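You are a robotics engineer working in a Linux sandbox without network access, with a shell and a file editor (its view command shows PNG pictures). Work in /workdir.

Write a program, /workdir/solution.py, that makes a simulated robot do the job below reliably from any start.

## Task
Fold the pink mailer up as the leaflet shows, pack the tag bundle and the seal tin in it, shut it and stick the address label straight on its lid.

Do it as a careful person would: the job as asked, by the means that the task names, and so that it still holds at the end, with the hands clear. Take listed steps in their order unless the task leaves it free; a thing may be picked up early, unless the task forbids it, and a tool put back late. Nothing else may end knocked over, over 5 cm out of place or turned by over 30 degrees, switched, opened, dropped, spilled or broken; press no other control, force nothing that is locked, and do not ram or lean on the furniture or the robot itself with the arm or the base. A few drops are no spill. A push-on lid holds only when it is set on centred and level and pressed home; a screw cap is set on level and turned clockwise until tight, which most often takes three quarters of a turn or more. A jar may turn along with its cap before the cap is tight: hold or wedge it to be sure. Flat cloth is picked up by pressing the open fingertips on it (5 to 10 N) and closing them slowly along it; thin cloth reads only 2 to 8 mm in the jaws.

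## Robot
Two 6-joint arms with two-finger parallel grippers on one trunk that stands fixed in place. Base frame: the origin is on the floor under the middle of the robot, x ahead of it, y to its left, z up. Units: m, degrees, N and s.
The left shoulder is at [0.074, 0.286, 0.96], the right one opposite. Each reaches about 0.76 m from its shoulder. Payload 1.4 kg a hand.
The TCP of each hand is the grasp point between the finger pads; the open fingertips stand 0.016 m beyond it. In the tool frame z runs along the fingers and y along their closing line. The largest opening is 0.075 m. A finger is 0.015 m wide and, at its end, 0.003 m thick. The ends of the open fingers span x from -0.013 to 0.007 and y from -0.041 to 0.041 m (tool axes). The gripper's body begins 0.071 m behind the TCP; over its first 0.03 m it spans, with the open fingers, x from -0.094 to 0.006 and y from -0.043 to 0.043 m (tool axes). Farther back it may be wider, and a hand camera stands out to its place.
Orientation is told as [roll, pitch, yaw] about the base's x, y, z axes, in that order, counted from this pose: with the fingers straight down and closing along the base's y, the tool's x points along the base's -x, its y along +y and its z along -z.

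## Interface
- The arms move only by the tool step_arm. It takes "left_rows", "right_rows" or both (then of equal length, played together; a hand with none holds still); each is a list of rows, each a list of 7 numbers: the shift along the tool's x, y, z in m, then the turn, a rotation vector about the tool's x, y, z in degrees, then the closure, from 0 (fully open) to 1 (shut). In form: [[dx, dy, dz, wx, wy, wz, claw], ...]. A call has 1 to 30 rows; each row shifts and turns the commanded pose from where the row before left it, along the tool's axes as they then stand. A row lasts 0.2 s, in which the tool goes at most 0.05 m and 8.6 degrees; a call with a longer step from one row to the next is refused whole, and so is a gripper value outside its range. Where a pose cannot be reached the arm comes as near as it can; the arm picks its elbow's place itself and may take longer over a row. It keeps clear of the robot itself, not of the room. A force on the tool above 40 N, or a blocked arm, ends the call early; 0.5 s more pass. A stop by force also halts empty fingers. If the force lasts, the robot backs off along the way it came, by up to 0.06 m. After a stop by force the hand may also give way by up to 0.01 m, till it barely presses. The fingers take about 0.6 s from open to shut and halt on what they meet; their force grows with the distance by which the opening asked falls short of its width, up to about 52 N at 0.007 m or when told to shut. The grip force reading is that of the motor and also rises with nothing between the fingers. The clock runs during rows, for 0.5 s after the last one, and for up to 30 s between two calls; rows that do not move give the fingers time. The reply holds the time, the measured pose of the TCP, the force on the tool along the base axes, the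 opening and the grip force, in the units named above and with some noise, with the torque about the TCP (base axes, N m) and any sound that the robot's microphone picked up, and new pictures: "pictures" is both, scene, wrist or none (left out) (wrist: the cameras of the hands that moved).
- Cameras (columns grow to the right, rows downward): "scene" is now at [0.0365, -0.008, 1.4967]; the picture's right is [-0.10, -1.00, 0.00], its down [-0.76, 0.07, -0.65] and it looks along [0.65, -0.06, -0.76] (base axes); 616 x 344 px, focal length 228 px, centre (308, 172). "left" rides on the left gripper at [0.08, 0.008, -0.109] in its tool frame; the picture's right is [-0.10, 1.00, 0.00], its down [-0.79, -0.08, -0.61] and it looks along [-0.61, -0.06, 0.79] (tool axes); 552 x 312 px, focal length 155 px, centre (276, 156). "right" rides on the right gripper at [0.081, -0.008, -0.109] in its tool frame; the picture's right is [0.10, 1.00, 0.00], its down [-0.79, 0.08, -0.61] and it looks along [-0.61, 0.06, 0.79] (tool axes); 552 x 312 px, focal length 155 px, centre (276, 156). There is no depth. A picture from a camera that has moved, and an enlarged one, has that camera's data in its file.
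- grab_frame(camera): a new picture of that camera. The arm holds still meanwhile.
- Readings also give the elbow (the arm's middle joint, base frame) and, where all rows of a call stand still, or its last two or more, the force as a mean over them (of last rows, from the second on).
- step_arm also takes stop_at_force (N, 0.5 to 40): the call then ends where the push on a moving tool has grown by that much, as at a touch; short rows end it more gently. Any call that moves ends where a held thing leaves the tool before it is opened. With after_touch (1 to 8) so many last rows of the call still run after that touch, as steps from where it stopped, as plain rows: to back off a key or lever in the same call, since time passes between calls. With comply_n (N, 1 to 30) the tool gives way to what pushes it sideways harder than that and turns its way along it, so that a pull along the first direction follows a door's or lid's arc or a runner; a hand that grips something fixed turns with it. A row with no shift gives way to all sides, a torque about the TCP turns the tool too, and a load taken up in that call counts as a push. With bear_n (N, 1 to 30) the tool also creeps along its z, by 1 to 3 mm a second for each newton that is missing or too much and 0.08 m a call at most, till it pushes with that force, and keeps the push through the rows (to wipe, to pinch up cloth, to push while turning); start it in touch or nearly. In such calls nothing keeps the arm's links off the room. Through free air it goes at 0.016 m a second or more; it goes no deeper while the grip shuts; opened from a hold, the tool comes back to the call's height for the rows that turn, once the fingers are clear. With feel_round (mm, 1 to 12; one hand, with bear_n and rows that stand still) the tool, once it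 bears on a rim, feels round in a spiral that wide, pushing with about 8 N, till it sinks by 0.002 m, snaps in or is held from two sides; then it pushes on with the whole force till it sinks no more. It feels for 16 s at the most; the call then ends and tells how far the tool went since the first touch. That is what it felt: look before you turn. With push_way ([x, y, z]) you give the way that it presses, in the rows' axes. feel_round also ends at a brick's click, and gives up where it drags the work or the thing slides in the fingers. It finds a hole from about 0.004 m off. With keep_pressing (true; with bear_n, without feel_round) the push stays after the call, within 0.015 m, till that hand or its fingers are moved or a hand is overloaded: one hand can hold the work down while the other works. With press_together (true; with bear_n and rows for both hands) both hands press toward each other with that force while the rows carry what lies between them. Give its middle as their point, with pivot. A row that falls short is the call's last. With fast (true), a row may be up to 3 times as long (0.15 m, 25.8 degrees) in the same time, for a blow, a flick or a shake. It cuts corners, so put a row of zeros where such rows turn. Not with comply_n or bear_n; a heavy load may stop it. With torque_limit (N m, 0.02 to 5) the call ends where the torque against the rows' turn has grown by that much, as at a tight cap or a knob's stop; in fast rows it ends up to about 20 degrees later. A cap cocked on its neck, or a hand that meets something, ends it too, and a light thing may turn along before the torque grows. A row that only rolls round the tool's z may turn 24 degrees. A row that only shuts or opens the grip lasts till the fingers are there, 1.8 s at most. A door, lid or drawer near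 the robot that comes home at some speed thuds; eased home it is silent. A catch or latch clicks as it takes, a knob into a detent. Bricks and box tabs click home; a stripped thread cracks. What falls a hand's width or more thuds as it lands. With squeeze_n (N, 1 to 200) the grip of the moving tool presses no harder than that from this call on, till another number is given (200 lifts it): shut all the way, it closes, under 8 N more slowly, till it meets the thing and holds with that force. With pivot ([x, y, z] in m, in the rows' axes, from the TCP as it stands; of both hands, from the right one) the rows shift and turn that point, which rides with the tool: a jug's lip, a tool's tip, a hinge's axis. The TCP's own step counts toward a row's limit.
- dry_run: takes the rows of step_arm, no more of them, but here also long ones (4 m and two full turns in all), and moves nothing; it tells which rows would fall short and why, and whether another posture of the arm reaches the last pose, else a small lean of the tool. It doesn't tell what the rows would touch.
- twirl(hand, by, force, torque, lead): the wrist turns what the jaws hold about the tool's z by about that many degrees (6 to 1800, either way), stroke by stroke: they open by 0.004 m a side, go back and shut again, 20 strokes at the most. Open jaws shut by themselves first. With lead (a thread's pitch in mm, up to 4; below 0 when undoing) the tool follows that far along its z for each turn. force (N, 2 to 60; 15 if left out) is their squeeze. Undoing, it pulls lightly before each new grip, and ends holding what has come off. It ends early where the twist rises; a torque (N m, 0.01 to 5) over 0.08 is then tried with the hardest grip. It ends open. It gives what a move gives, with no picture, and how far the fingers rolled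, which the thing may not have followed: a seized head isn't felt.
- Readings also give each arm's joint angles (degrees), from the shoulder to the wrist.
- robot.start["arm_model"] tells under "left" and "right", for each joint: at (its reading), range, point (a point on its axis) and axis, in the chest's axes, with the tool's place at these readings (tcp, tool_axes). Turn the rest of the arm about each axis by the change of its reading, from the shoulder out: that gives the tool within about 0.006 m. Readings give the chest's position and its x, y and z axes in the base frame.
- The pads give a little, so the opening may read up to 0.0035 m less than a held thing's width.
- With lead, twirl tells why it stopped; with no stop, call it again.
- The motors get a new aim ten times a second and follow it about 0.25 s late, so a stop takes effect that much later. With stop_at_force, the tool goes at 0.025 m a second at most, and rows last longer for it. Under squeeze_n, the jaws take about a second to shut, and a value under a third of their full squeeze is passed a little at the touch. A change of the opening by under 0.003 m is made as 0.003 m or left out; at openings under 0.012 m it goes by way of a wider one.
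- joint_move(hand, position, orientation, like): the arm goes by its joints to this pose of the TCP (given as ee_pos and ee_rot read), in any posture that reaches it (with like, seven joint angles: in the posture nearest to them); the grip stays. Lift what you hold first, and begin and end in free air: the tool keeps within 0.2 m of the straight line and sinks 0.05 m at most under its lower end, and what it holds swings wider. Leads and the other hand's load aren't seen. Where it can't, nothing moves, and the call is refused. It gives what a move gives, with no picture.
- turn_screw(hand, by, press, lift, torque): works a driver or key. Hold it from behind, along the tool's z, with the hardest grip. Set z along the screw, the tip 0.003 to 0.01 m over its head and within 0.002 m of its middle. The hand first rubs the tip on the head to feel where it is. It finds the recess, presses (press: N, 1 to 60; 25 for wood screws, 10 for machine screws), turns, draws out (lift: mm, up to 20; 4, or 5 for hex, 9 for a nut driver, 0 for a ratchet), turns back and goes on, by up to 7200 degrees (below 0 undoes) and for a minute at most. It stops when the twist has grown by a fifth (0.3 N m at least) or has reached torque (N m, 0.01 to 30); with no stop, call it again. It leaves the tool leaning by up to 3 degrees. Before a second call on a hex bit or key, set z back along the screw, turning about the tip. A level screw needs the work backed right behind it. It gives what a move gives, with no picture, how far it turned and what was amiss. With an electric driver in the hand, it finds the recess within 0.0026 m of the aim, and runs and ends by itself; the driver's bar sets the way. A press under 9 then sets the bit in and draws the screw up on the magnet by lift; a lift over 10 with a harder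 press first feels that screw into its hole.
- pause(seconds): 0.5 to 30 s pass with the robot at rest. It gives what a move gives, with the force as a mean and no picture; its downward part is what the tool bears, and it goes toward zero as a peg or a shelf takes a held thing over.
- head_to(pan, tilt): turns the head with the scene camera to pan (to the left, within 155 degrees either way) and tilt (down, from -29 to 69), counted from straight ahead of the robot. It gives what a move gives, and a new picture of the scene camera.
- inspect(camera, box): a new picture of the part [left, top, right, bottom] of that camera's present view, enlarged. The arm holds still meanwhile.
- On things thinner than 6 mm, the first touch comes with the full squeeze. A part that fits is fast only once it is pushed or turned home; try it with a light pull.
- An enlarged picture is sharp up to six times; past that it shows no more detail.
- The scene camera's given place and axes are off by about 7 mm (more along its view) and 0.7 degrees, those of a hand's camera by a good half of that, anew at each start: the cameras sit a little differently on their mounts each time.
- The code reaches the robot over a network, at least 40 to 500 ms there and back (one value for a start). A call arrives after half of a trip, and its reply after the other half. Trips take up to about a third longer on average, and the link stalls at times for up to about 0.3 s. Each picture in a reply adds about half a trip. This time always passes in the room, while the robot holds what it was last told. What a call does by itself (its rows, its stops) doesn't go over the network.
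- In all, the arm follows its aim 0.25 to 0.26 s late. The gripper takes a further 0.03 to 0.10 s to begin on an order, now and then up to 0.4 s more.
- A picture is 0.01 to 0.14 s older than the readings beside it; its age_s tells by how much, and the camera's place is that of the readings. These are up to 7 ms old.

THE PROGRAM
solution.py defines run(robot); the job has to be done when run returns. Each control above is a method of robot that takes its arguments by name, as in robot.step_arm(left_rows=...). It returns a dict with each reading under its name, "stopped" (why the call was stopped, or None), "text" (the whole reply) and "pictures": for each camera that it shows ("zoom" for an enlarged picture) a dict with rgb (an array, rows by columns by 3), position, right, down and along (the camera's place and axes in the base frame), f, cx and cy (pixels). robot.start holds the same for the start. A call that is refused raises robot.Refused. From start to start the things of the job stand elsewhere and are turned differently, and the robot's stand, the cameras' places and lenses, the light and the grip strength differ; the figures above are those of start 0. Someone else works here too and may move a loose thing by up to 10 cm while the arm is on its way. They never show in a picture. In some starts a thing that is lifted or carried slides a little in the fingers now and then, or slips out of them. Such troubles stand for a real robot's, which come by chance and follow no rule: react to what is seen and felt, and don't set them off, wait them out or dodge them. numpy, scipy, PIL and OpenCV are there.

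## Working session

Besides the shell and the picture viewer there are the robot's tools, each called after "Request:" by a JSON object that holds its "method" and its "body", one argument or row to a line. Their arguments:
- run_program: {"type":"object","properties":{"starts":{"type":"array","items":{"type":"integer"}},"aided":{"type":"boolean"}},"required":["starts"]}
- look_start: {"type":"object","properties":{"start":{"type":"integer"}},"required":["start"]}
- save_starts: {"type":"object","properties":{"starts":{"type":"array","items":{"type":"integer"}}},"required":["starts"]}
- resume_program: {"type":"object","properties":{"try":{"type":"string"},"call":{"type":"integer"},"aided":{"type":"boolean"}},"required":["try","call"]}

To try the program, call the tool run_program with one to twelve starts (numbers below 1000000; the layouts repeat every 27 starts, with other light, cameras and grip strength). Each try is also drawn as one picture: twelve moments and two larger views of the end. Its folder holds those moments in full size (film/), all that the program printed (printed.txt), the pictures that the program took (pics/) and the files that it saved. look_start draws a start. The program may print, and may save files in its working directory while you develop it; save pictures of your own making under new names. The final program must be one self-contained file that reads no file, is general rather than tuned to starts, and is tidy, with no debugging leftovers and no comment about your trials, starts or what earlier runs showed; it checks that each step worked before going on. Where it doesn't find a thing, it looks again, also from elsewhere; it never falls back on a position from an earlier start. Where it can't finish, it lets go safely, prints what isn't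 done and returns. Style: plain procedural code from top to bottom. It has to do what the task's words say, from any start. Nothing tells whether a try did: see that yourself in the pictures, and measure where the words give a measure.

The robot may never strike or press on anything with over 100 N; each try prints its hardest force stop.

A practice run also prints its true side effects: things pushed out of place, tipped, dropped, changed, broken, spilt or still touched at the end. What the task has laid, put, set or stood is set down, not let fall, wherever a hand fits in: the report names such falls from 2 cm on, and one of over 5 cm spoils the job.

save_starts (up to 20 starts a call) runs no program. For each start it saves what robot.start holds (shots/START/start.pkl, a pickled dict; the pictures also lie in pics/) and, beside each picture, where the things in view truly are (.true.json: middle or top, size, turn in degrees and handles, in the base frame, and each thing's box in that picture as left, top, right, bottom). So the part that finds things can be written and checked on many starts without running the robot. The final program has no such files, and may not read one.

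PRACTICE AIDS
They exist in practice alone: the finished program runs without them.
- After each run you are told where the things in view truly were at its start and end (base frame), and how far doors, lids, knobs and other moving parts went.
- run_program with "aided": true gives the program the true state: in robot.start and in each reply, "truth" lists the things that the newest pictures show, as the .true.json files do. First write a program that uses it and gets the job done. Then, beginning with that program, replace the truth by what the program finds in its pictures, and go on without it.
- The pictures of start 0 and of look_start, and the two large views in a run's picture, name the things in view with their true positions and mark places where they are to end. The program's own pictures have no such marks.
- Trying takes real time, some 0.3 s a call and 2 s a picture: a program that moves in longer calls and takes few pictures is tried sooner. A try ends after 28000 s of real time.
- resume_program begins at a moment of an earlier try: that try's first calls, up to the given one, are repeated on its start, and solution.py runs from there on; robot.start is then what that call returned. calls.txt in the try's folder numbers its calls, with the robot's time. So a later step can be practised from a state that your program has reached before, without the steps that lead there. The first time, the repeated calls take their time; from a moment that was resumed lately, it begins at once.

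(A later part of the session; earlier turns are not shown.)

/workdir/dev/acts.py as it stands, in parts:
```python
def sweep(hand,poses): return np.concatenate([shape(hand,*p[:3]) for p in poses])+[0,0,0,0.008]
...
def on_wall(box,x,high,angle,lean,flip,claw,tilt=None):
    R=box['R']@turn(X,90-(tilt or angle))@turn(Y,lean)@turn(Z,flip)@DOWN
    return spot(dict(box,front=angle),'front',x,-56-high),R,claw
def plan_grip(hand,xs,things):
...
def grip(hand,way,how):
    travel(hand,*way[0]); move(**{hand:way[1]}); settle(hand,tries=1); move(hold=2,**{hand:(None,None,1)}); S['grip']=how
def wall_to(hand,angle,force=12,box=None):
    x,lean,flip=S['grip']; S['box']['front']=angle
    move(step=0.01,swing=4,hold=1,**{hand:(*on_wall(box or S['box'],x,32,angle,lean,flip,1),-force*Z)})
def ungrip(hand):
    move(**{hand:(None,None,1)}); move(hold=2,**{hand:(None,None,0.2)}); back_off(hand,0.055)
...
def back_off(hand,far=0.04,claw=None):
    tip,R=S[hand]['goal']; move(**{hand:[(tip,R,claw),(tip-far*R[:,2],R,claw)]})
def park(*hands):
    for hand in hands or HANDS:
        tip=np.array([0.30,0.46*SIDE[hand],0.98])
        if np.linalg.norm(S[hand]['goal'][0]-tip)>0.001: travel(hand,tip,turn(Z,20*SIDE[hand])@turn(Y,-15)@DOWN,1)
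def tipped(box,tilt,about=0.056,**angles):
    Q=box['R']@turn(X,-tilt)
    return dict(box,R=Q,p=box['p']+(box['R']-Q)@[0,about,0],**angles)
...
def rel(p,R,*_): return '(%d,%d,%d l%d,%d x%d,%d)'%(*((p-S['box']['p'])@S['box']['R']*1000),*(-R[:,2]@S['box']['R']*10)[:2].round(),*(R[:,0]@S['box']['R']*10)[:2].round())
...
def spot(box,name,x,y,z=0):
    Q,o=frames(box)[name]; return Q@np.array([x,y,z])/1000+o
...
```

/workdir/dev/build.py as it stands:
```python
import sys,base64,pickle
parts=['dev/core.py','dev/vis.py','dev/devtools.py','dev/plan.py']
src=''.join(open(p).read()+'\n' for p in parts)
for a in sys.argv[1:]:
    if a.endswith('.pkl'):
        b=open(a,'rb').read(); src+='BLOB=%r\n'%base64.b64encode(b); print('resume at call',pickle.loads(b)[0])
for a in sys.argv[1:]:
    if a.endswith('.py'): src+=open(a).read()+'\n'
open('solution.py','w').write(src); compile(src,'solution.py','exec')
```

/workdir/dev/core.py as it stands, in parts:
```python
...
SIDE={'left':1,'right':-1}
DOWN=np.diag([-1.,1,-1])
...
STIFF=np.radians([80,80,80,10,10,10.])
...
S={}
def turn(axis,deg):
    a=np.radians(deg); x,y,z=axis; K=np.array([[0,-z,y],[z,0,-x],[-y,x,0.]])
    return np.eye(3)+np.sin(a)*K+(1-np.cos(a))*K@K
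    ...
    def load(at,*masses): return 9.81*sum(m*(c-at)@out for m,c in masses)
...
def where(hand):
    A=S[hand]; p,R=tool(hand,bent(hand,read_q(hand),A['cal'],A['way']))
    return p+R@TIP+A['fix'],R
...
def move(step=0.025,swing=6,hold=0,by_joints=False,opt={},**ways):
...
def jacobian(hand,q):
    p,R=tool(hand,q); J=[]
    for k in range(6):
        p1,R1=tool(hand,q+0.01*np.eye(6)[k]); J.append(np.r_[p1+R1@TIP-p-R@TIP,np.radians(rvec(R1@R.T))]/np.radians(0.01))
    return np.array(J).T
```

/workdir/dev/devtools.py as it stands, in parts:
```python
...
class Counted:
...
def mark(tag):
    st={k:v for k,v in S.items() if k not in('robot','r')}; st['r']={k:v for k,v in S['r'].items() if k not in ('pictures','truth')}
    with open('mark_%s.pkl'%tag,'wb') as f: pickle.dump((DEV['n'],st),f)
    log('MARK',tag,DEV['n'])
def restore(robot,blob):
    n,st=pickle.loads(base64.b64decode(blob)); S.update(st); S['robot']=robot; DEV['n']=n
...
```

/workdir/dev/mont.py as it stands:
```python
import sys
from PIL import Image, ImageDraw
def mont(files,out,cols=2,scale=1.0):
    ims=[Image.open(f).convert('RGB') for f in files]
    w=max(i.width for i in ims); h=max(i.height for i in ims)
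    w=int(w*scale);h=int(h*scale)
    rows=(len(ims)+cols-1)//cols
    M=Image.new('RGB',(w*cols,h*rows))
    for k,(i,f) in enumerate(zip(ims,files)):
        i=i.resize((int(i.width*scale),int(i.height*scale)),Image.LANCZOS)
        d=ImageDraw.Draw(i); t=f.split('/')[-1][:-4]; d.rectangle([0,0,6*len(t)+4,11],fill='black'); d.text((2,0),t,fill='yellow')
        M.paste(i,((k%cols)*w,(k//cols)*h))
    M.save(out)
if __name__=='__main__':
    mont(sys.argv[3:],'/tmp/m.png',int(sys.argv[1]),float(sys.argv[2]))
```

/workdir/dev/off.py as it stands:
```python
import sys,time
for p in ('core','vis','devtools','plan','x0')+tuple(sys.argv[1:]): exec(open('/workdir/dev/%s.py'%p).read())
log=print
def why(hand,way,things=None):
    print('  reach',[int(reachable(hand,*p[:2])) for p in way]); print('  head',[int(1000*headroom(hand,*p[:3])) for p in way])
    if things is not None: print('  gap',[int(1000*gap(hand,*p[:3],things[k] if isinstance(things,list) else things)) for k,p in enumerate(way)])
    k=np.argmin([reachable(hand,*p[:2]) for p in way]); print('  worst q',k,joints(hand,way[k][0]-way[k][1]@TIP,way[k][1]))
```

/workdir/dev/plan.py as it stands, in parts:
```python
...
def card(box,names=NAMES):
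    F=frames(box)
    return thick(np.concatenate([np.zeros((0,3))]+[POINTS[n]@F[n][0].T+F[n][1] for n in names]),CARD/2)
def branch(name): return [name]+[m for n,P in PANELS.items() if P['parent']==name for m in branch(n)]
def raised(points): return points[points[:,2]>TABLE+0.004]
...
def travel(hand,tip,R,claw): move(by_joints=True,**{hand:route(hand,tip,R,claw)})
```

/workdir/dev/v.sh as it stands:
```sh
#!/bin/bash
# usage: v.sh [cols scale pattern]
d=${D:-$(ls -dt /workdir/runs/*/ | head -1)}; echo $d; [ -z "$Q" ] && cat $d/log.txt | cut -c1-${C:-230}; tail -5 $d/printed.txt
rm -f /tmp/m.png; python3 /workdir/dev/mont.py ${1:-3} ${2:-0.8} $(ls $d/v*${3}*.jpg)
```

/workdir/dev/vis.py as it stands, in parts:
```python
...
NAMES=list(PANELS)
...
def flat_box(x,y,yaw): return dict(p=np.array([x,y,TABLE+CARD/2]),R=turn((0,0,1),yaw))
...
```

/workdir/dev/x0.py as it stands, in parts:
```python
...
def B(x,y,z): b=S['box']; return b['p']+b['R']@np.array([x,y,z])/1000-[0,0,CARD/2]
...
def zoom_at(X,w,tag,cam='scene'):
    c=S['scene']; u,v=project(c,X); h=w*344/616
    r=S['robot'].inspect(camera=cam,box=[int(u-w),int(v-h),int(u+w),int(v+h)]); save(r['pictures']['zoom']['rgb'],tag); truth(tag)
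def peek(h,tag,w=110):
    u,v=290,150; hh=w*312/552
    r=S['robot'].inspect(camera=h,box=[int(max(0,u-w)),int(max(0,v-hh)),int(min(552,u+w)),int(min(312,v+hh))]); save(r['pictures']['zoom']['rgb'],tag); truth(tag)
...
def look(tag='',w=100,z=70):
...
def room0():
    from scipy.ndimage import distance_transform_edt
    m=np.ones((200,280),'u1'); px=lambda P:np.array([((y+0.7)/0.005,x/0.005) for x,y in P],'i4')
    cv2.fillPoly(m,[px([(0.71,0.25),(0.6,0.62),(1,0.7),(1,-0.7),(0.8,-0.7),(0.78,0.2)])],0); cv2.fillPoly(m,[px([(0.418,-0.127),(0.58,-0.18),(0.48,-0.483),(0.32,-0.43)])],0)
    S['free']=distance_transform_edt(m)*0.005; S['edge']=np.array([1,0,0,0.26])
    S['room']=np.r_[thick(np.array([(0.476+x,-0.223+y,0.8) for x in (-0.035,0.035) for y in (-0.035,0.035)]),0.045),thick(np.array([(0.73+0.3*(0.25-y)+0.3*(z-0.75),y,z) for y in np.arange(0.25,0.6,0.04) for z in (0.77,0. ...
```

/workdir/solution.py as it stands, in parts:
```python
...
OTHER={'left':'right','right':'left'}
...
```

Request:
{"method": "resume_program", "body": {
  "try": "runs/043_start0",
  "call": 60,
  "aided": true
}}

```text
start 0: the program ran to its end; ended at 375 s after 95 calls; force stops 0; side effects: none; picture: runs/045_start0/film.png
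truly, at the start (base frame, m): pink mailer middle [0.428, 0.124, 0.751], turned -103.0 degrees; tag bundle middle [0.436, -0.348, 0.768], turned -18.0 degrees; pink mailer inside top [0.432, 0.123, 0.752], turned -103.0 degrees; seal tin middle [0.412, -0.421, 0.767], turned -18.0 degrees; address label middle [0.464, -0.262, 0.834], turned -18.0 degrees; pink mailer right front ear middle [0.322, 0.038, 0.751], turned to -0.0 degrees (shut 90.0, open 0.0); pink mailer front wall middle [0.345, 0.143, 0.751], turned to 0.0 degrees (shut 90.0, open 0.0); pink mailer right outer wall middle [0.401, 0.012, 0.751], turned to -0.0 degrees (shut 90.0, open 0.0); pink mailer right wall top middle [0.394, -0.019, 0.751], turned to 0.0 degrees (shut 90.0, open 0.0); pink mailer right inner wall middle [0.387, -0.049, 0.751], turned to 0.0 degrees (shut 90.0, open 0.0); pink mailer right back ear middle [0.484, -0.001, 0.751], turned to 0.0 degrees (shut 90.0, open 0.0); pink mailer left front ear middle [0.371, 0.248, 0.751], turned to -0.0 degrees (shut 90.0, open 0.0); pink mailer back wall middle [0.511, 0.104, 0.751], turned to -0.0 degrees (shut 90.0, open 0.0); pink mailer left outer wall middle [0.454, 0.236, 0.751], turned to -0.0 degrees (shut 90.0, open 0.0); pink mailer left wall top middle [0.461, 0.266, 0.751], turned to 0.0 degrees (shut 90.0, open 0.0); label feeder middle [0.476, -0.223, 0.796], turned -18.0 degrees
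truly, at the end (base frame, m): pink mailer middle [0.41, 0.133, 0.751], turned -77.0 degrees; tag bundle middle [0.436, -0.348, 0.768], turned -18.0 degrees; pink mailer inside top [0.414, 0.134, 0.752], turned -77.0 degrees; seal tin middle [0.412, -0.421, 0.767], turned -18.0 degrees; address label middle [0.464, -0.262, 0.834], turned -18.0 degrees; pink mailer left inner wall middle [0.371, 0.306, 0.751], turned to -0.0 degrees (shut 90.0, open 0.0); pink mailer left lid wing middle [0.474, 0.248, 0.861], turned to 16.6 degrees (shut 90.0, open 0.0); pink mailer left wall top middle [0.378, 0.275, 0.751], turned to -0.0 degrees (shut 90.0, open 0.0); pink mailer left front ear middle [0.337, 0.202, 0.788], turned to 89.6 degrees (shut 90.0, open 0.0); swap goods board middle [0.45, -0.305, 0.754], turned -18.0 degrees; pink mailer left outer wall middle [0.385, 0.245, 0.751], turned to 0.3 degrees (shut 90.0, open 0.0); pink mailer left back ear middle [0.432, 0.227, 0.785], turned to 79.9 degrees (shut 90.0, open 0.0); label feeder middle [0.476, -0.223, 0.796], turned -18.0 degrees; pink mailer tuck flap middle [0.527, 0.159, 0.934], turned to 0.1 degrees (shut 90.0, open 0.0); pink mailer lid middle [0.501, 0.153, 0.858], turned to -0.4 degrees (shut 90.0, open 0.0); pink mailer front wall middle [0.337, 0.116, 0.772], turned to 48.3 degrees (shut 90.0, open 0.0)
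truly, parts that move: pink mailer right front ear turns from 90 (shut) to 0 (open) degrees: -0 at the start, -0 to 152 on the way, 89.3 at the end; pink mailer front wall turns from 90 (shut) to 0 (open) degrees: 0 at the start, 0 to 80.2 on the way, 48.3 at the end; pink mailer right outer wall turns from 90 (shut) to 0 (open) degrees: -0 at the start, -0.1 to 0.6 on the way, 0.2 at the end; pink mailer right wall top turns from 90 (shut) to 0 (open) degrees: 0 at the start, -0.2 to 0.1 on the way, -0.2 at the end; pink mailer right inner wall turns from 90 (shut) to 0 (open) degrees: 0 at the start, 0 to 0.1 on the way, 0.1 at the end; pink mailer right back ear turns from 90 (shut) to 0 (open) degrees: 0 at the start, -3.7 to 142.7 on the way, 83.2 at the end; pink mailer left front ear turns from 90 (shut) to 0 (open) degrees: -0 at the start, -0 to 152.9 on the way, 89.6 at the end; pink mailer back wall turns from 90 (shut) to 0 (open) degrees: -0 at the start, -0 to 140.6 on the way, 70.9 at the end
```

```bash
cd /workdir; C=200 dev/v.sh 4 0.62 | grep -v MARK
```

```text
/workdir/runs/045_start0/
[60] back 2.72 L46 [9, 4, 1, 0, 0, 0, 0] [10.6, 6.4, 0.4, 0.1, 0.1, 0.1, 0.1] (-70,97,24 l-9,1 x-1,-10) (-70,55,46 l-8,0 x1,-10) (-69,18,27 l-8,0 x1,-10)
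[60]   hold 6.45 (169,0,1 l3,-1 x-2,-10) 1
[69]   lean in 3.6 + 0.0 N
[71]    T top 394 130 751 -76 t0 | back 141 bearL -4 wingL 17 fearR 1 bearR -4
[76]    T d 394 130 751 -76 t0 | front 48 bearL -1 wingL 17
[76] bearR 0.60 L37 [10, 3, 0, 0, 0, 0, 0, 0, 0] [2.2, 0.3, 0.2, 0.0, 0.0, 0.0, 0.1, 0.0, 0.1] (119,76,14 l8,-2 x-2,-10) (102,29,26 l5,-4 x-6,-8) (57,35,24 l2,-6 x-6,-7)
[76]   prop 10.59 (-50,24,20 l-7,-3 x-7,2)
[83]    T prop 394 130 751 -76 t0 | front 48 back 79 bearL -1 wingL 17 bearR -1
[87]   lean in 1.5 + 0.0 N
[89]    T top 393 130 751 -76 t0 | front 48 back 67 bearL -1 bearR 143
[95]    T e 393 130 751 -76 t0 | front 48 bearL -1 wingL 17
[95] bearL 0.52 L36 [7, 2, 0, 0, 0, 0, 0, 0, 0] [1.2, 0.1, 0.0, 0.0, 0.0, 0.0, 0.0, 0.1, 0.4] (-119,74,14 l-6,-1 x4,-9) (-102,29,26 l-6,-1 x8,-1) (-58,34,24 l-4,-5 x9,-2)
[95]   prop 4.34 (9,24,18 l7,-4 x7,1)
[103]    T prop 393 130 751 -76 t0 | front 48 back 67 bearL -1 fearR 1 bearR 84
[107]   lean in 1.5 + 0.0 N
[109]    T top 393 130 751 -76 t0 | front 48 back 70 bearL 137 wingL 17 fearR 1 bearR 84
[116]    T f 393 130 751 -76 t0 | front 48 bearL 80 wingL 17
[116] fearL 0.15 L37 [6, 2, 0, 0, 0, 0, 0, 0, 0] [0.7, 0.1, 0.0, 0.0, 0.0, 0.0, 0.0, 0.0, 0.4] (-120,-70,26 l-4,-1 x9,-1) (-102,-29,34 l-4,-1 x9,-1) (-59,-32,33 l-4,-1 x9,-1)
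[116]   grip 0.95 (25, np.int64(45), 180)
[123]    T grip 388 133 751 -77 t0 | front 80 back 70 bearL 80 outerL 1 fearR 1 bearR 83
[127]   lean in 1.5 + 0.0 N
[129]    T top 388 133 751 -77 t0 | front 80 back 70 fearL 153 bearL 80 outerL 1 fearR 1 bearR 83
[136]    T g 399 137 751 -76 t0 | front 48 fearL 90 bearL 80 outerL 1 wingL 17
[136] fearR 0.20 L36 [4, 1, 0, 0, 0, 0, 0, 0, 1] [0.4, 0.0, 0.0, 0.0, 0.0, 0.0, 0.0, 0.0, 0.3] (120,-70,26 l3,-3 x-9,-3) (100,-28,34 l3,-3 x-6,-8) (60,-32,33 l3,-3 x0,-9)
[136]   grip 0.93 (-25, np.int64(-35), 0)
[142]    T grip 399 130 751 -76 t0 | front 80 back 70 fearL 90 bearL 80 fearR 1 bearR 83
[146]   lean in 1.5 + 0.0 N
[148]    T top 399 130 751 -77 t0 | front 80 back 70 fearL 90 bearL 80 fearR 152 bearR 83
[155]    T h 410 133 751 -77 t0 | front 48 fearL 90 bearL 80 wingL 17
```

View /tmp/m.png

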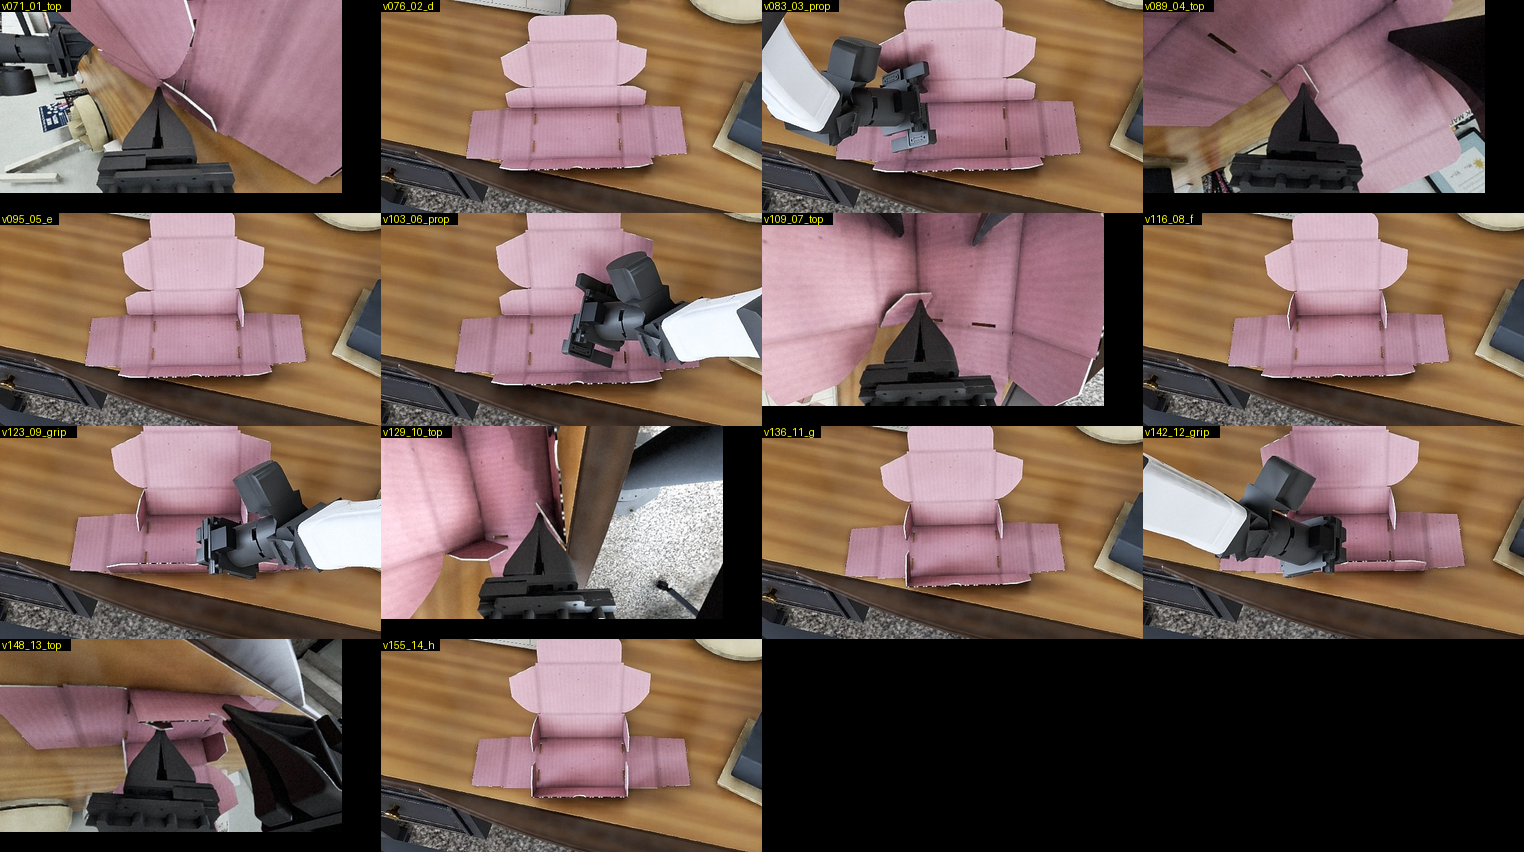

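```bash
cd /workdir; cat > /tmp/t.py <<'E'
import json,glob,numpy as np,cv2
im=np.full((560,700,3),255,'u1')
px=lambda x,y:(int((0.7-y)*500),int((1.1-x)*500))
for k in range(27):
    T={}
    for f in glob.glob('shots/%d/pics/*.true.json'%k):
        d=json.load(open(f)); d=d if isinstance(d,list) else d.get('things',d)
        for t in d: T[t['name']]=t
    if k==0: print(list(T)); print(T['label feeder'])
    for n,c in (('swap goods board',(0,160,0)),('label feeder',(255,0,0))):
        if n in T:
            t=T[n]; a=np.radians(t['yaw']); R=np.array([[np.cos(a),-np.sin(a)],[np.sin(a),np.cos(a)]]); P=np.array([(1,1),(1,-1),(-1,-1),(-1,1)])*np.array(t['size'][:2])/2@R.T+t['centre'][:2]
            cv2.polylines(im,[np.array([px(*p) for p in P])],True,c,1)
            if n=='label feeder': print(k,np.round(t['centre'][:2],2),int(t['yaw']),'maxy %.2f minx %.2f'%(P[:,1].max(),P[:,0].min()),end=' | ')
for v in np.arange(-0.6,0.71,0.1): cv2.putText(im,'%.1f'%v,px(0.02,v+0.02),0,0.35,(0,0,0)); cv2.line(im,px(0.05,v),px(1.1,v),(220,220,220))
for v in np.arange(0.1,1.1,0.1): cv2.putText(im,'%.1f'%v,px(v,0.69),0,0.35,(0,0,0)); cv2.line(im,px(v,0.7),px(v,-0.7),(220,220,220))
cv2.imwrite('/tmp/m.png',im)
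E
python3 /tmp/t.py
```

```text
['pink mailer', 'tag bundle', 'pink mailer inside', 'seal tin', 'address label', 'pink mailer right front ear', 'pink mailer front wall', 'pink mailer right outer wall', 'pink mailer right wall top', 'pink mailer right inner wall', 'pink mailer right back ear', 'pink mailer left front ear', 'pink mailer back wall', 'pink mailer left outer wall', 'pink mailer left wall top', 'label feeder']
{'name': 'label feeder', 'centre': [0.476, -0.223, 0.796], 'size': [0.12, 0.118, 0.075], 'yaw': -18.0, 'tilt': 0, 'foot_top_z': [0.759, 0.834], 'box': [161, 151, 218, 198]}
0 [ 0.48 -0.22] -18 maxy -0.15 minx 0.40 | 1 [ 0.46 -0.15] 33 maxy -0.07 minx 0.38 | 3 [ 0.44 -0.34] -165 maxy -0.27 minx 0.37 | 5 [ 0.52 -0.18] 19 maxy -0.10 minx 0.44 | 9 [ 0.46 -0.18] 29 maxy -0.10 minx 0.38 | 10 [ 0.57 -0.2 ] -106 maxy -0.13 minx 0.50 | 12 [ 0.38 -0.21] 19 maxy -0.13 minx 0.31 | 14 [ 0.59 -0.2 ] -75 maxy -0.13 minx 0.52 | 16 [ 0.42 -0.38] 144 maxy -0.30 minx 0.34 | 19 [ 0.51 -0.1 ] 8 maxy -0.04 minx 0.45 | 23 [ 0.48 -0.28] 122 maxy -0.20 minx 0.39 | 25 [ 0.46 -0.39] -177 maxy -0.33 minx 0.40 | 
```

View /tmp/m.png

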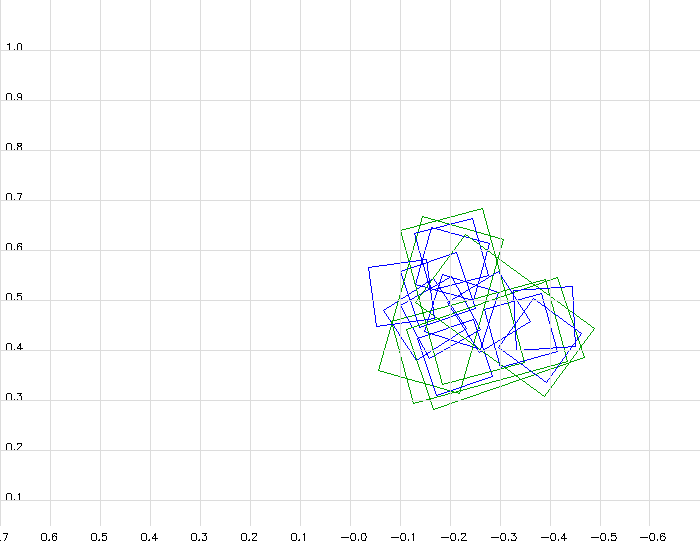

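```bash
cd /workdir; cat >> dev/acts.py <<'E'
def follow(hand,way,most=5,step=0.01,every=1):
    A=S[hand]; more=np.zeros(3)
    for k in range(0,len(way),every):
        move(step=step,**{hand:[(*p[:3],(p[3] if len(p)>3 else 0)+more) for p in way[k:k+every]]})
        J=jacobian(hand,A['q'])[:3]; lag=A['goal'][0]-where(hand)[0]
        more=more+0.7*np.linalg.solve(J/STIFF@J.T*np.radians(1)+0.002*np.eye(3),lag); more*=min(1,most/np.linalg.norm(more))
        log('    f',rel(*A['goal']),'%.2f'%A['claw'],'lag',(lag@S['box']['R']*1000).round(),'ff',(A['load']@S['box']['R']).round(1),'gap',S['r'][hand+'_finger_gap'])
E
cat > dev/e31.py <<'E'
def straddle(box,s,upper,lean,gap,push,y=0,front=22):
    R=box['R']@turn(Y,s*lean)@turn(X,front)@turn(Z,90)@DOWN; down=np.array([np.cos(np.radians(lean)),0,-np.sin(np.radians(lean))])
    return spot(box,'base',*(np.array([upper[0],y,upper[1]])+down*gap/2)*[s,1,1]),R,float(np.clip(1-gap/75,0,1)),box['R']@[s*push[0],0,push[1]]
def side_way(box,s,r=38):
    way=[]
    for a,gap in ((14,0),(26,0),(40,0),(52,0),(64,35),(77,65),(90,65)):
        c,n=np.array([np.cos(np.radians(a)),np.sin(np.radians(a))]),np.array([-np.sin(np.radians(a)),np.cos(np.radians(a))])
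        way.append(straddle(box,s,[85.8,0]+c*(63+r)-n*3,55,gap,n*1.7,np.interp(a,[14,52],[-30,-5])))
    for roll in (20,40,60,80,100,120,140,160,180):
        a=np.radians(90+roll); c,n=np.array([np.cos(a),np.sin(a)]),np.array([-np.sin(a),np.cos(a)])
        inner=[85.8,58]+4.8*np.array([-np.sin(np.radians(roll/2)),np.cos(np.radians(roll/2))])+c*r-n; span=np.array([87,58-r])-inner
        push=n*0.16/r*1000; push[0]-=max(0,0.19-0.16*(1+58/r*np.cos(np.radians(roll))))/(58-r)*1000
        way.append(straddle(box,s,inner,min(55,np.degrees(np.arctan2(-span[1],span[0]))),min(np.linalg.norm(span),65+roll/8)*(roll<180),push,-5))
    return way
def side(hand,station,go=True):
    box=S['box']; s=-SIDE[hand]; k='LR'[s>0]; other=OTHER[hand]; way=side_way(dict(box,**station),s); tip,R=way[0][:2]
    entry=[(tip+station['R']@[s*0.04,0,z],R,1) for z in (0.03,-0.012)]+[(tip-0.012*Z,R,1)]
    state=dict(box,**station,front=90); names=[n for n in NAMES if n not in branch('outer'+k)]
    c,o=plan_grip(other,[-s*x for x in (25,40)],np.r_[sweep(hand,side_way(box,s)),raised(card(box,branch('back'))),S['room']]); log('grip',c,o[1])
    held=on_wall(state,o[1][0],32,90,*o[1][1:],1); lifted=tipped(state,22,front=68)
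    if not go:
        why(hand,entry+way,np.r_[raised(card(state,names)),S['room'],sweep(other,[held])]); why(other,[held,on_wall(lifted,o[1][0],32,68,*o[1][1:],1)]); return
    grip(other,*o); wall_to(other,75,3); wall_to(other,68,0,tipped(box,12)); wall_to(other,68,0,lifted); box.update(lifted); look('lifted')
    travel(hand,*entry[0]); move(step=0.012,**{hand:entry[1:]}); zoom_at(B(s*60,0,40),100,'under')
    move(step=0.012,**{hand:way[0][:3]}); wall_to(other,90,14,state); box.update(state); look('down'); mark('i'+k); roll(hand)
def roll(hand):
    box=S['box']; s=-SIDE[hand]; way=side_way(box,s)
    follow(hand,way[:7],2); peek(hand,'up',200); follow(hand,way[7:11]); peek(hand,'r80',200); follow(hand,way[11:14]); peek(hand,'r140',200); follow(hand,way[14:]); peek(hand,'shut',200); zoom_at(B(s*60,0,40),70,'shut')
    move(hold=3,**{hand:(None,None,0.6)}); peek(hand,'open',200); back_off(hand,0.06); park(hand); ungrip(OTHER[hand]); park(); look('side')
def run(robot):
    robot=Counted(robot); restore(robot,BLOB); box=S['box']; box.update(back=70,fearR=89,bearR=83)
    side('right',flat_box(0.39,0.21,-88)); mark('j')
E
cat > /tmp/t.py <<'E'
exec(open('/workdir/dev/off.py').read()); exec(open('/workdir/dev/acts.py').read()); exec(open('/workdir/dev/e31.py').read())
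room0(); box=S['box']=dict(flat_box(0.40,0.13,-80),front=48,back=85,fearR=85,fearL=85,bearR=85,bearL=85); t=time.time()
for st in ((0.39,0.21,-88),(0.38,0.2,-75),(0.38,0.2,-100)): side('right',flat_box(*st),0)
for st in ((0.39,0.1,-88),(0.39,0.1,-70)): side('left',flat_box(*st),0)
E
python3 /tmp/t.py
```

```text
grip 2.4598050259607627 (-25, np.int64(-45), 0)
  reach [34, 35, 37, 38, 40, 44, 48, 49, 50, 54, 55, 54, 54, 56, 60, 63, 58, 38, 15]
  head [62, 20, 20, 32, 52, 73, 88, 74, 58, 61, 57, 49, 37, 39, 48, 56, 63, 69, 82]
  gap [14, -14, 2, 12, 24, 48, 49, 43, 32, 24, 15, 8, 3, 0, 0, 0, 0, 0, -5]
  worst q 18 (array([ 54.993 ,  64.4191, -40.199 ,  52.1115, -17.4064,  50.8909]), np.float64(0.8086045295034575))
  reach [20, 20]
  head [41, 83]
  worst q 0 (array([  6.4914,  20.4476,  42.4467,  31.5834, -44.8243,  96.3388]), np.float64(-0.4800073740993922))
grip 2.4598050259607627 (-25, np.int64(-45), 0)
  reach [39, 39, 43, 43, 44, 45, 46, 47, 48, 50, 51, 53, 53, 58, 66, 67, 55, 40, 23]
  head [62, 20, 20, 32, 52, 73, 88, 74, 58, 61, 57, 49, 37, 39, 48, 56, 63, 69, 87]
  gap [8, -17, 2, 11, 27, 42, 49, 43, 32, 24, 15, 8, 3, 0, 0, 0, 0, 0, -5]
  worst q 18 (array([ 53.2495,  60.7314, -32.6853,  44.3501, -13.4098,  36.1638]), np.float64(0.7247258957029231))
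  reach [25, 31]
  head [41, 83]
  worst q 0 (array([  0.9901,  10.7514,  57.2177,   8.422 , -43.3201,  70.564 ]), np.float64(-0.6878092151749491))
grip 2.4598050259607627 (-25, np.int64(-45), 0)
  reach [15, 13, 19, 22, 24, 28, 32, 34, 36, 41, 44, 44, 44, 45, 48, 50, 51, 48, 22]
  head [-5, -5, 1, 1, 10, 21, 34, 35, 36, 40, 43, 44, 37, 39, 48, 51, 53, 55, 57]
  gap [44, 32, 19, 29, 27, 48, 49, 43, 32, 24, 15, 8, 3, 0, 0, 0, 0, 0, -5]
  worst q 1 (array([ 35.0909,  40.9112,  65.6858, -73.0606,  15.7173,  65.1234]), np.float64(-0.7872044598216965))
  reach [4, 5]
  head [41, 83]
  worst q 0 (array([  6.1   ,  25.7418,  34.7454,  45.0124, -42.7947, 112.2049]), np.float64(-0.35811658457424994))
grip 0.75 (25, np.int64(45), 180)
  reach [29, 29, 29, 29, 29, 29, 30, 30, 31, 32, 34, 33, 32, 32, 33, 35, 37, 41, 45]
  head [44, 20, 20, 32, 52, 63, 72, 72, 58, 61, 57, 49, 37, 39, 48, 56, 63, 69, 76]
  gap [99, 101, 70, 68, 62, 53, 49, 43, 32, 24, 15, 8, 3, 0, 0, 0, 0, 0, -5]
  worst q 2 (array([ 27.2398,  37.9569,  40.2092,  10.2198, -57.8578,  12.7917]), np.float64(-0.44539235176300895))
  reach [55, 55]
  head [41, 83]
  worst q 1 (array([ 43.9009,  29.3193,  19.2119,   7.7321,  31.7558, -38.2401]), np.float64(-0.09499613146270741))
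grip 0.75 (25, np.int64(45), 180)
  reach [18, 18, 10, 10, 11, 12, 13, 12, 11, 11, 11, 11, 12, 14, 18, 23, 29, 35, 43]
  head [-35, -38, -24, -24, -15, -2, 13, 15, 18, 26, 31, 34, 37, 39, 44, 48, 52, 55, 60]
  gap [99, 101, 70, 68, 62, 53, 49, 43, 32, 24, 15, 8, 3, 0, 0, 0, 0, 0, -5]
  worst q 3 (array([ 30.9664,  25.6657,  72.4686, -30.9096, -54.7754, -12.5037]), np.float64(-0.854529949264536))
  reach [45, 45]
  head [41, 83]
  worst q 1 (array([ 39.3689,  36.3656,   5.1725,  30.1139,  41.8426, -63.5653]), np.float64(0.14933403744796))
```

```bash
cd /workdir; sed -i 's/s\*0.04,0,z/s*0.032,0,z/; s/flat_box(0.39,0.21,-88)/flat_box(0.375,0.235,-88)/' dev/e31.py; sed -i 's/for st in ((0.39,0.21.*/side("right",flat_box(0.375,0.235,-88),0)/; /(0.39,0.1,-88)/d' /tmp/t.py; python3 /tmp/t.py; python3 dev/build.py dev/x0.py dev/acts.py dev/e31.py runs/045_start0/mark_h.pkl
```

```text
grip 2.4598050259607627 (-25, np.int64(-45), 0)
  reach [34, 34, 35, 38, 40, 44, 48, 49, 51, 54, 53, 52, 51, 54, 57, 60, 50, 29, 5]
  head [49, 20, 20, 32, 52, 64, 73, 72, 58, 61, 57, 49, 37, 39, 48, 56, 63, 67, 67]
  gap [32, 8, 17, 23, 34, 53, 49, 43, 32, 24, 15, 8, 3, 0, 0, 0, 0, 0, -5]
  worst q 18 (array([ 57.8396,  70.2306, -51.7324,  58.7197, -18.0577,  53.8002]), np.float64(0.9099116484723295))
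  reach [12, 12]
  head [41, 83]
  worst q 0 (array([ 12.3318,  20.0684,  43.3639,  36.7356, -44.0784, 104.457 ]), np.float64(-0.4939890816869687))
resume at call 155
```

Request:
{"method": "resume_program", "body": {
  "try": "runs/045_start0",
  "call": 155,
  "aided": true
}}

```text
start 0: the program crashed; ended at 428 s after 38 calls; force stops 0; side effects: swap box front is still touched; swap box right inner is still touched; picture: runs/046_start0/film.png
truly, at the start (base frame, m): pink mailer middle [0.428, 0.124, 0.751], turned -103.0 degrees; tag bundle middle [0.436, -0.348, 0.768], turned -18.0 degrees; pink mailer inside top [0.432, 0.123, 0.752], turned -103.0 degrees; seal tin middle [0.412, -0.421, 0.767], turned -18.0 degrees; address label middle [0.464, -0.262, 0.834], turned -18.0 degrees; pink mailer right front ear middle [0.322, 0.038, 0.751], turned to -0.0 degrees (shut 90.0, open 0.0); pink mailer front wall middle [0.345, 0.143, 0.751], turned to 0.0 degrees (shut 90.0, open 0.0); pink mailer right outer wall middle [0.401, 0.012, 0.751], turned to -0.0 degrees (shut 90.0, open 0.0); pink mailer right wall top middle [0.394, -0.019, 0.751], turned to 0.0 degrees (shut 90.0, open 0.0); pink mailer right inner wall middle [0.387, -0.049, 0.751], turned to 0.0 degrees (shut 90.0, open 0.0); pink mailer right back ear middle [0.484, -0.001, 0.751], turned to 0.0 degrees (shut 90.0, open 0.0); pink mailer left front ear middle [0.371, 0.248, 0.751], turned to -0.0 degrees (shut 90.0, open 0.0); pink mailer back wall middle [0.511, 0.104, 0.751], turned to -0.0 degrees (shut 90.0, open 0.0); pink mailer left outer wall middle [0.454, 0.236, 0.751], turned to -0.0 degrees (shut 90.0, open 0.0); pink mailer left wall top middle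 [0.461, 0.266, 0.751], turned to 0.0 degrees (shut 90.0, open 0.0); label feeder middle [0.476, -0.223, 0.796], turned -18.0 degrees
truly, at the end (base frame, m): pink mailer middle [0.378, 0.239, 0.752], turned -88.0 degrees; tag bundle middle [0.436, -0.348, 0.768], turned -18.0 degrees; pink mailer inside top [0.382, 0.239, 0.753], turned -88.0 degrees; seal tin middle [0.412, -0.421, 0.767], turned -18.0 degrees; address label middle [0.464, -0.262, 0.834], turned -18.0 degrees; pink mailer front wall middle [0.321, 0.238, 0.781], turned to 88.5 degrees (shut 90.0, open 0.0); pink mailer right inner wall middle [0.38, 0.155, 0.815], turned to 79.9 degrees (shut 90.0, open 0.0); pink mailer left front ear middle [0.343, 0.322, 0.779], turned to 89.5 degrees (shut 90.0, open 0.0); pink mailer right front ear middle [0.348, 0.155, 0.781], turned to 89.3 degrees (shut 90.0, open 0.0); pink mailer right wall top middle [0.381, 0.127, 0.807], turned to 26.7 degrees (shut 90.0, open 0.0); pink mailer right outer wall middle [0.381, 0.14, 0.779], turned to 61.8 degrees (shut 90.0, open 0.0); pink mailer right back ear middle [0.421, 0.155, 0.786], turned to 83.6 degrees (shut 90.0, open 0.0); pink mailer left outer wall middle [0.374, 0.354, 0.751], turned to 0.7 degrees (shut 90.0, open 0.0); pink mailer left back ear middle [0.416, 0.329, 0.784], turned to 79.7 degrees (shut 90.0, open 0.0); pink mailer back wall middle [0.442, 0.242, 0.78], turned to 72.8 degrees (shut 90.0, open 0.0); pink mailer right lid wing middle [0.471, 0.144, 0.862], turned to 0.2 degrees (shut 90.0, open 0.0)
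truly, parts that move: pink mailer right front ear turns from 90 (shut) to 0 (open) degrees: -0 at the start, -0 to 152 on the way, 89.3 at the end; pink mailer front wall turns from 90 (shut) to 0 (open) degrees: 0 at the start, 0 to 88.7 on the way, 88.5 at the end; pink mailer right outer wall turns from 90 (shut) to 0 (open) degrees: -0 at the start, -0.1 to 90.6 on the way, 61.8 at the end; pink mailer right wall top turns from 90 (shut) to 0 (open) degrees: 0 at the start, -0.2 to 51.5 on the way, 26.7 at the end; pink mailer right inner wall turns from 90 (shut) to 0 (open) degrees: 0 at the start, 0 to 130.9 on the way, 79.9 at the end; pink mailer right back ear turns from 90 (shut) to 0 (open) degrees: 0 at the start, -3.7 to 142.7 on the way, 83.6 at the end; pink mailer left front ear turns from 90 (shut) to 0 (open) degrees: -0 at the start, -0 to 152.9 on the way, 89.5 at the end; pink mailer back wall turns from 90 (shut) to 0 (open) degrees: -0 at the start, -0 to 140.6 on the way, 72.8 at the end
Traceback (most recent call last):
  File "solution.py", line 613, in run
    side('right',flat_box(0.375,0.235,-88)); mark('j')
    ~~~~^^^^^^^^^^^^^^^^^^^^^^^^^^^^^^^^^^^
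  File "solution.py", line 606, in side
    move(step=0.012,**{hand:way[0][:3]}); wall_to(other,90,14,state); box.update(state); look('down'); mark('i'+k); roll(hand)
                                                                                                                    ~~~~^^^^^^
  File "solution.py", line 610, in roll
    move(hold=3,**{hand:(None,None,0.6)}); peek(hand,'open',200); back_off(hand,0.06); park(hand); ungrip(OTHER[hand]); park(); look('side')
                                                                  ~~~~~~~~^^^^^^^^^^^
  File "solution.py", line 446, in back_off
    tip,R=S[hand]['goal']; move(**{hand:[(tip,R,claw),(tip-far*R[:,2],R,claw)]})
                           ~~~~^^^^^^^^^^^^^^^^^^^^^^^^^^^^^^^^^^^^^^^^^^^^^^^^^
  File "solution.py", line 100, in move
    return play(rows,hold,**opt)
  File "solution.py", line 80, in play
    if r['stopped'] or 'out of reach' in r['text']: raise RuntimeError('stop %s %s'%(r['stopped'],[l for l in r['text'].split('\n') if 'reach' in l]))
                                                    ^^^^^^^^^^^^^^^^^^^^^^^^^^^^^^^^^^^^^^^^^^^^^^^^^^^^^^^^^^^^^^^^^^^^^^^^^^^^^^^^^^^^^^^^^^^^^^^^^^
RuntimeError: stop stopped in row 4 (right hand): the held thing left the tool; the commanded pose is now the measured one []
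```

```bash
cd /workdir; C=200 dev/v.sh 4 0.62 | grep -v MARK
```

```text
/workdir/runs/046_start0/
[155] grip 2.236322995023554 (-25, np.int64(-45), 0)
[163]    T lifted 383 231 773 -88 t23 | front 66 back 70 fearL 90 bearL 80 fearR 89 bearR 83 outerR 1
[166]    T under 383 233 773 -88 t22 | front 67 back 70 fearL 90 bearL 80 fearR 89 bearR 83 outerR 1
[169]    T down 378 241 751 -88 t0 | front 89 back 70 fearL 90 bearL 80 fearR 89 bearR 83 outerR 8 topR 6 innerR 6
[170]     f (184,-29,21 l8,-4 x-3,-9) 1.00 lag [ 5. -2. -7.] ff [-0.4 -0.   1.6] gap 0.0
[171]     f (177,-22,41 l8,-4 x-3,-9) 1.00 lag [ 4.  0. -2.] ff [-0.2 -0.1  1.2] gap 0.0
[172]     f (165,-12,62 l8,-4 x-3,-9) 1.00 lag [ 2.  1. -1.] ff [-0.  -0.1  1. ] gap 0.0
[173]     f (150,-5,77 l8,-4 x-3,-9) 1.00 lag [ 1. -0.  1.] ff [-0.   0.   0.6] gap 0.0
[174]     f (142,-4,75 l8,-4 x-3,-9) 0.53 lag [ 2. -0. -4.] ff [ 0.1 -0.1  0.6] gap 0.0352
[175]     f (130,-4,71 l8,-4 x-3,-9) 0.13 lag [0. 0. 0.] ff [ 0.  -0.1 -0.1] gap 0.0651
[176]     f (107,-5,74 l8,-4 x-3,-9) 0.13 lag [1. 1. 1.] ff [ 0.  -0.1 -0.4] gap 0.0651
[177]    T up 378 241 751 -88 t0 | front 89 back 70 fearL 90 bearL 80 fearR 89 bearR 87 outerR 85 topR 7 innerR 6
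[178]     f (92,-4,71 l8,-4 x-3,-9) 0.10 lag [ 7.  5. -4.] ff [-4.   0.  -1.4] gap 0.0681
[179]     f (80,-4,63 l8,-4 x-3,-9) 0.07 lag [ 4.  4. -2.] ff [-2.3  0.3 -2.7] gap 0.071
[180]     f (71,-4,52 l8,-4 x-3,-9) 0.04 lag [-2.  2.  8.] ff [-0.7  0.5 -3.6] gap 0.071
[181]     f (66,-5,44 l7,-4 x-3,-9) 0.14 lag [-8.  2. 10.] ff [ 0.9  0.5 -3.5] gap 0.064
[182]    T r80 378 241 751 -88 t0 | front 89 back 70 fearL 90 bearL 80 fearR 90 bearR 95 outerR 90 topR 39 innerR 59
[183]     f (65,-4,37 l6,-4 x-2,-9) 0.26 lag [1. 3. 3.] ff [-2.9  0.  -4.1] gap 0.0551
[184]     f (67,-4,31 l5,-4 x-2,-9) 0.40 lag [ 2.  4. -2.] ff [-5.3  0.1 -3.3] gap 0.0444
[185]     f (71,-5,25 l3,-4 x-1,-9) 0.56 lag [ 5.  3. -9.] ff [-7.3  0.4 -2.6] gap 0.0352
[186]    T r140 378 242 751 -88 t0 | front 89 back 71 fearL 90 bearL 80 fearR 90 bearR 90 outerR 90 topR 18 innerR 109
[187]     f (77,-4,21 l2,-4 x-1,-9) 0.73 lag [  9.   2. -12.] ff [-9.   0.  -1.4] gap 0.0281
[187]   !! unreachable right [0.3758 0.1609 0.7708] (array([ 57.9086,  74.416 , -60.0974,  62.9213, -18.073 ,  53.8711]), np.float64(0.9605763900831812))
[188]     f (79,-4,20 l0,-4 x0,-9) 1.00 lag [  3.   1. -12.] ff [-9.3  0.4 -1. ] gap 0.0063
[189]    T shut 378 242 751 -88 t0 | front 89 back 72 fearL 90 bearL 80 fearR 90 bearR 90 outerR 90 topR 47 innerR 130
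[190]    T shut 378 242 751 -88 t0 | front 89 back 72 fearL 90 bearL 80 fearR 90 bearR 90 outerR 90 topR 48 innerR 130
[190]   !! unreachable right [0.3758 0.1609 0.7708] (array([ 57.9086,  74.416 , -60.0974,  62.9213, -18.073 ,  53.8711]), np.float64(0.9605763900831812))
[192]    T open 378 242 751 -88 t0 | front 88 back 72 fearL 90 bearL 80 fearR 90 bearR 90 outerR 90 topR 24 innerR 111
[192]   !! unreachable right [0.3758 0.1609 0.7708] (array([ 57.9086,  74.416 , -60.0974,  62.9213, -18.073 ,  53.8711]), np.float64(0.9605763900831812))
    return play(rows,hold,**opt)
  File "solution.py", line 80, in play
    if r['stopped'] or 'out of reach' in r['text']: raise RuntimeError('stop %s %s'%(r['stopped'],[l for l in r['text'].split('\n') if 'reach' in l]))
                                                    ^^^^^^^^^^^^^^^^^^^^^^^^^^^^^^^^^^^^^^^^^^^^^^^^^^^^^^^^^^^^^^^^^^^^^^^^^^^^^^^^^^^^^^^^^^^^^^^^^^
RuntimeError: stop stopped in row 4 (right hand): the held thing left the tool; the commanded pose is now the measured one []
```

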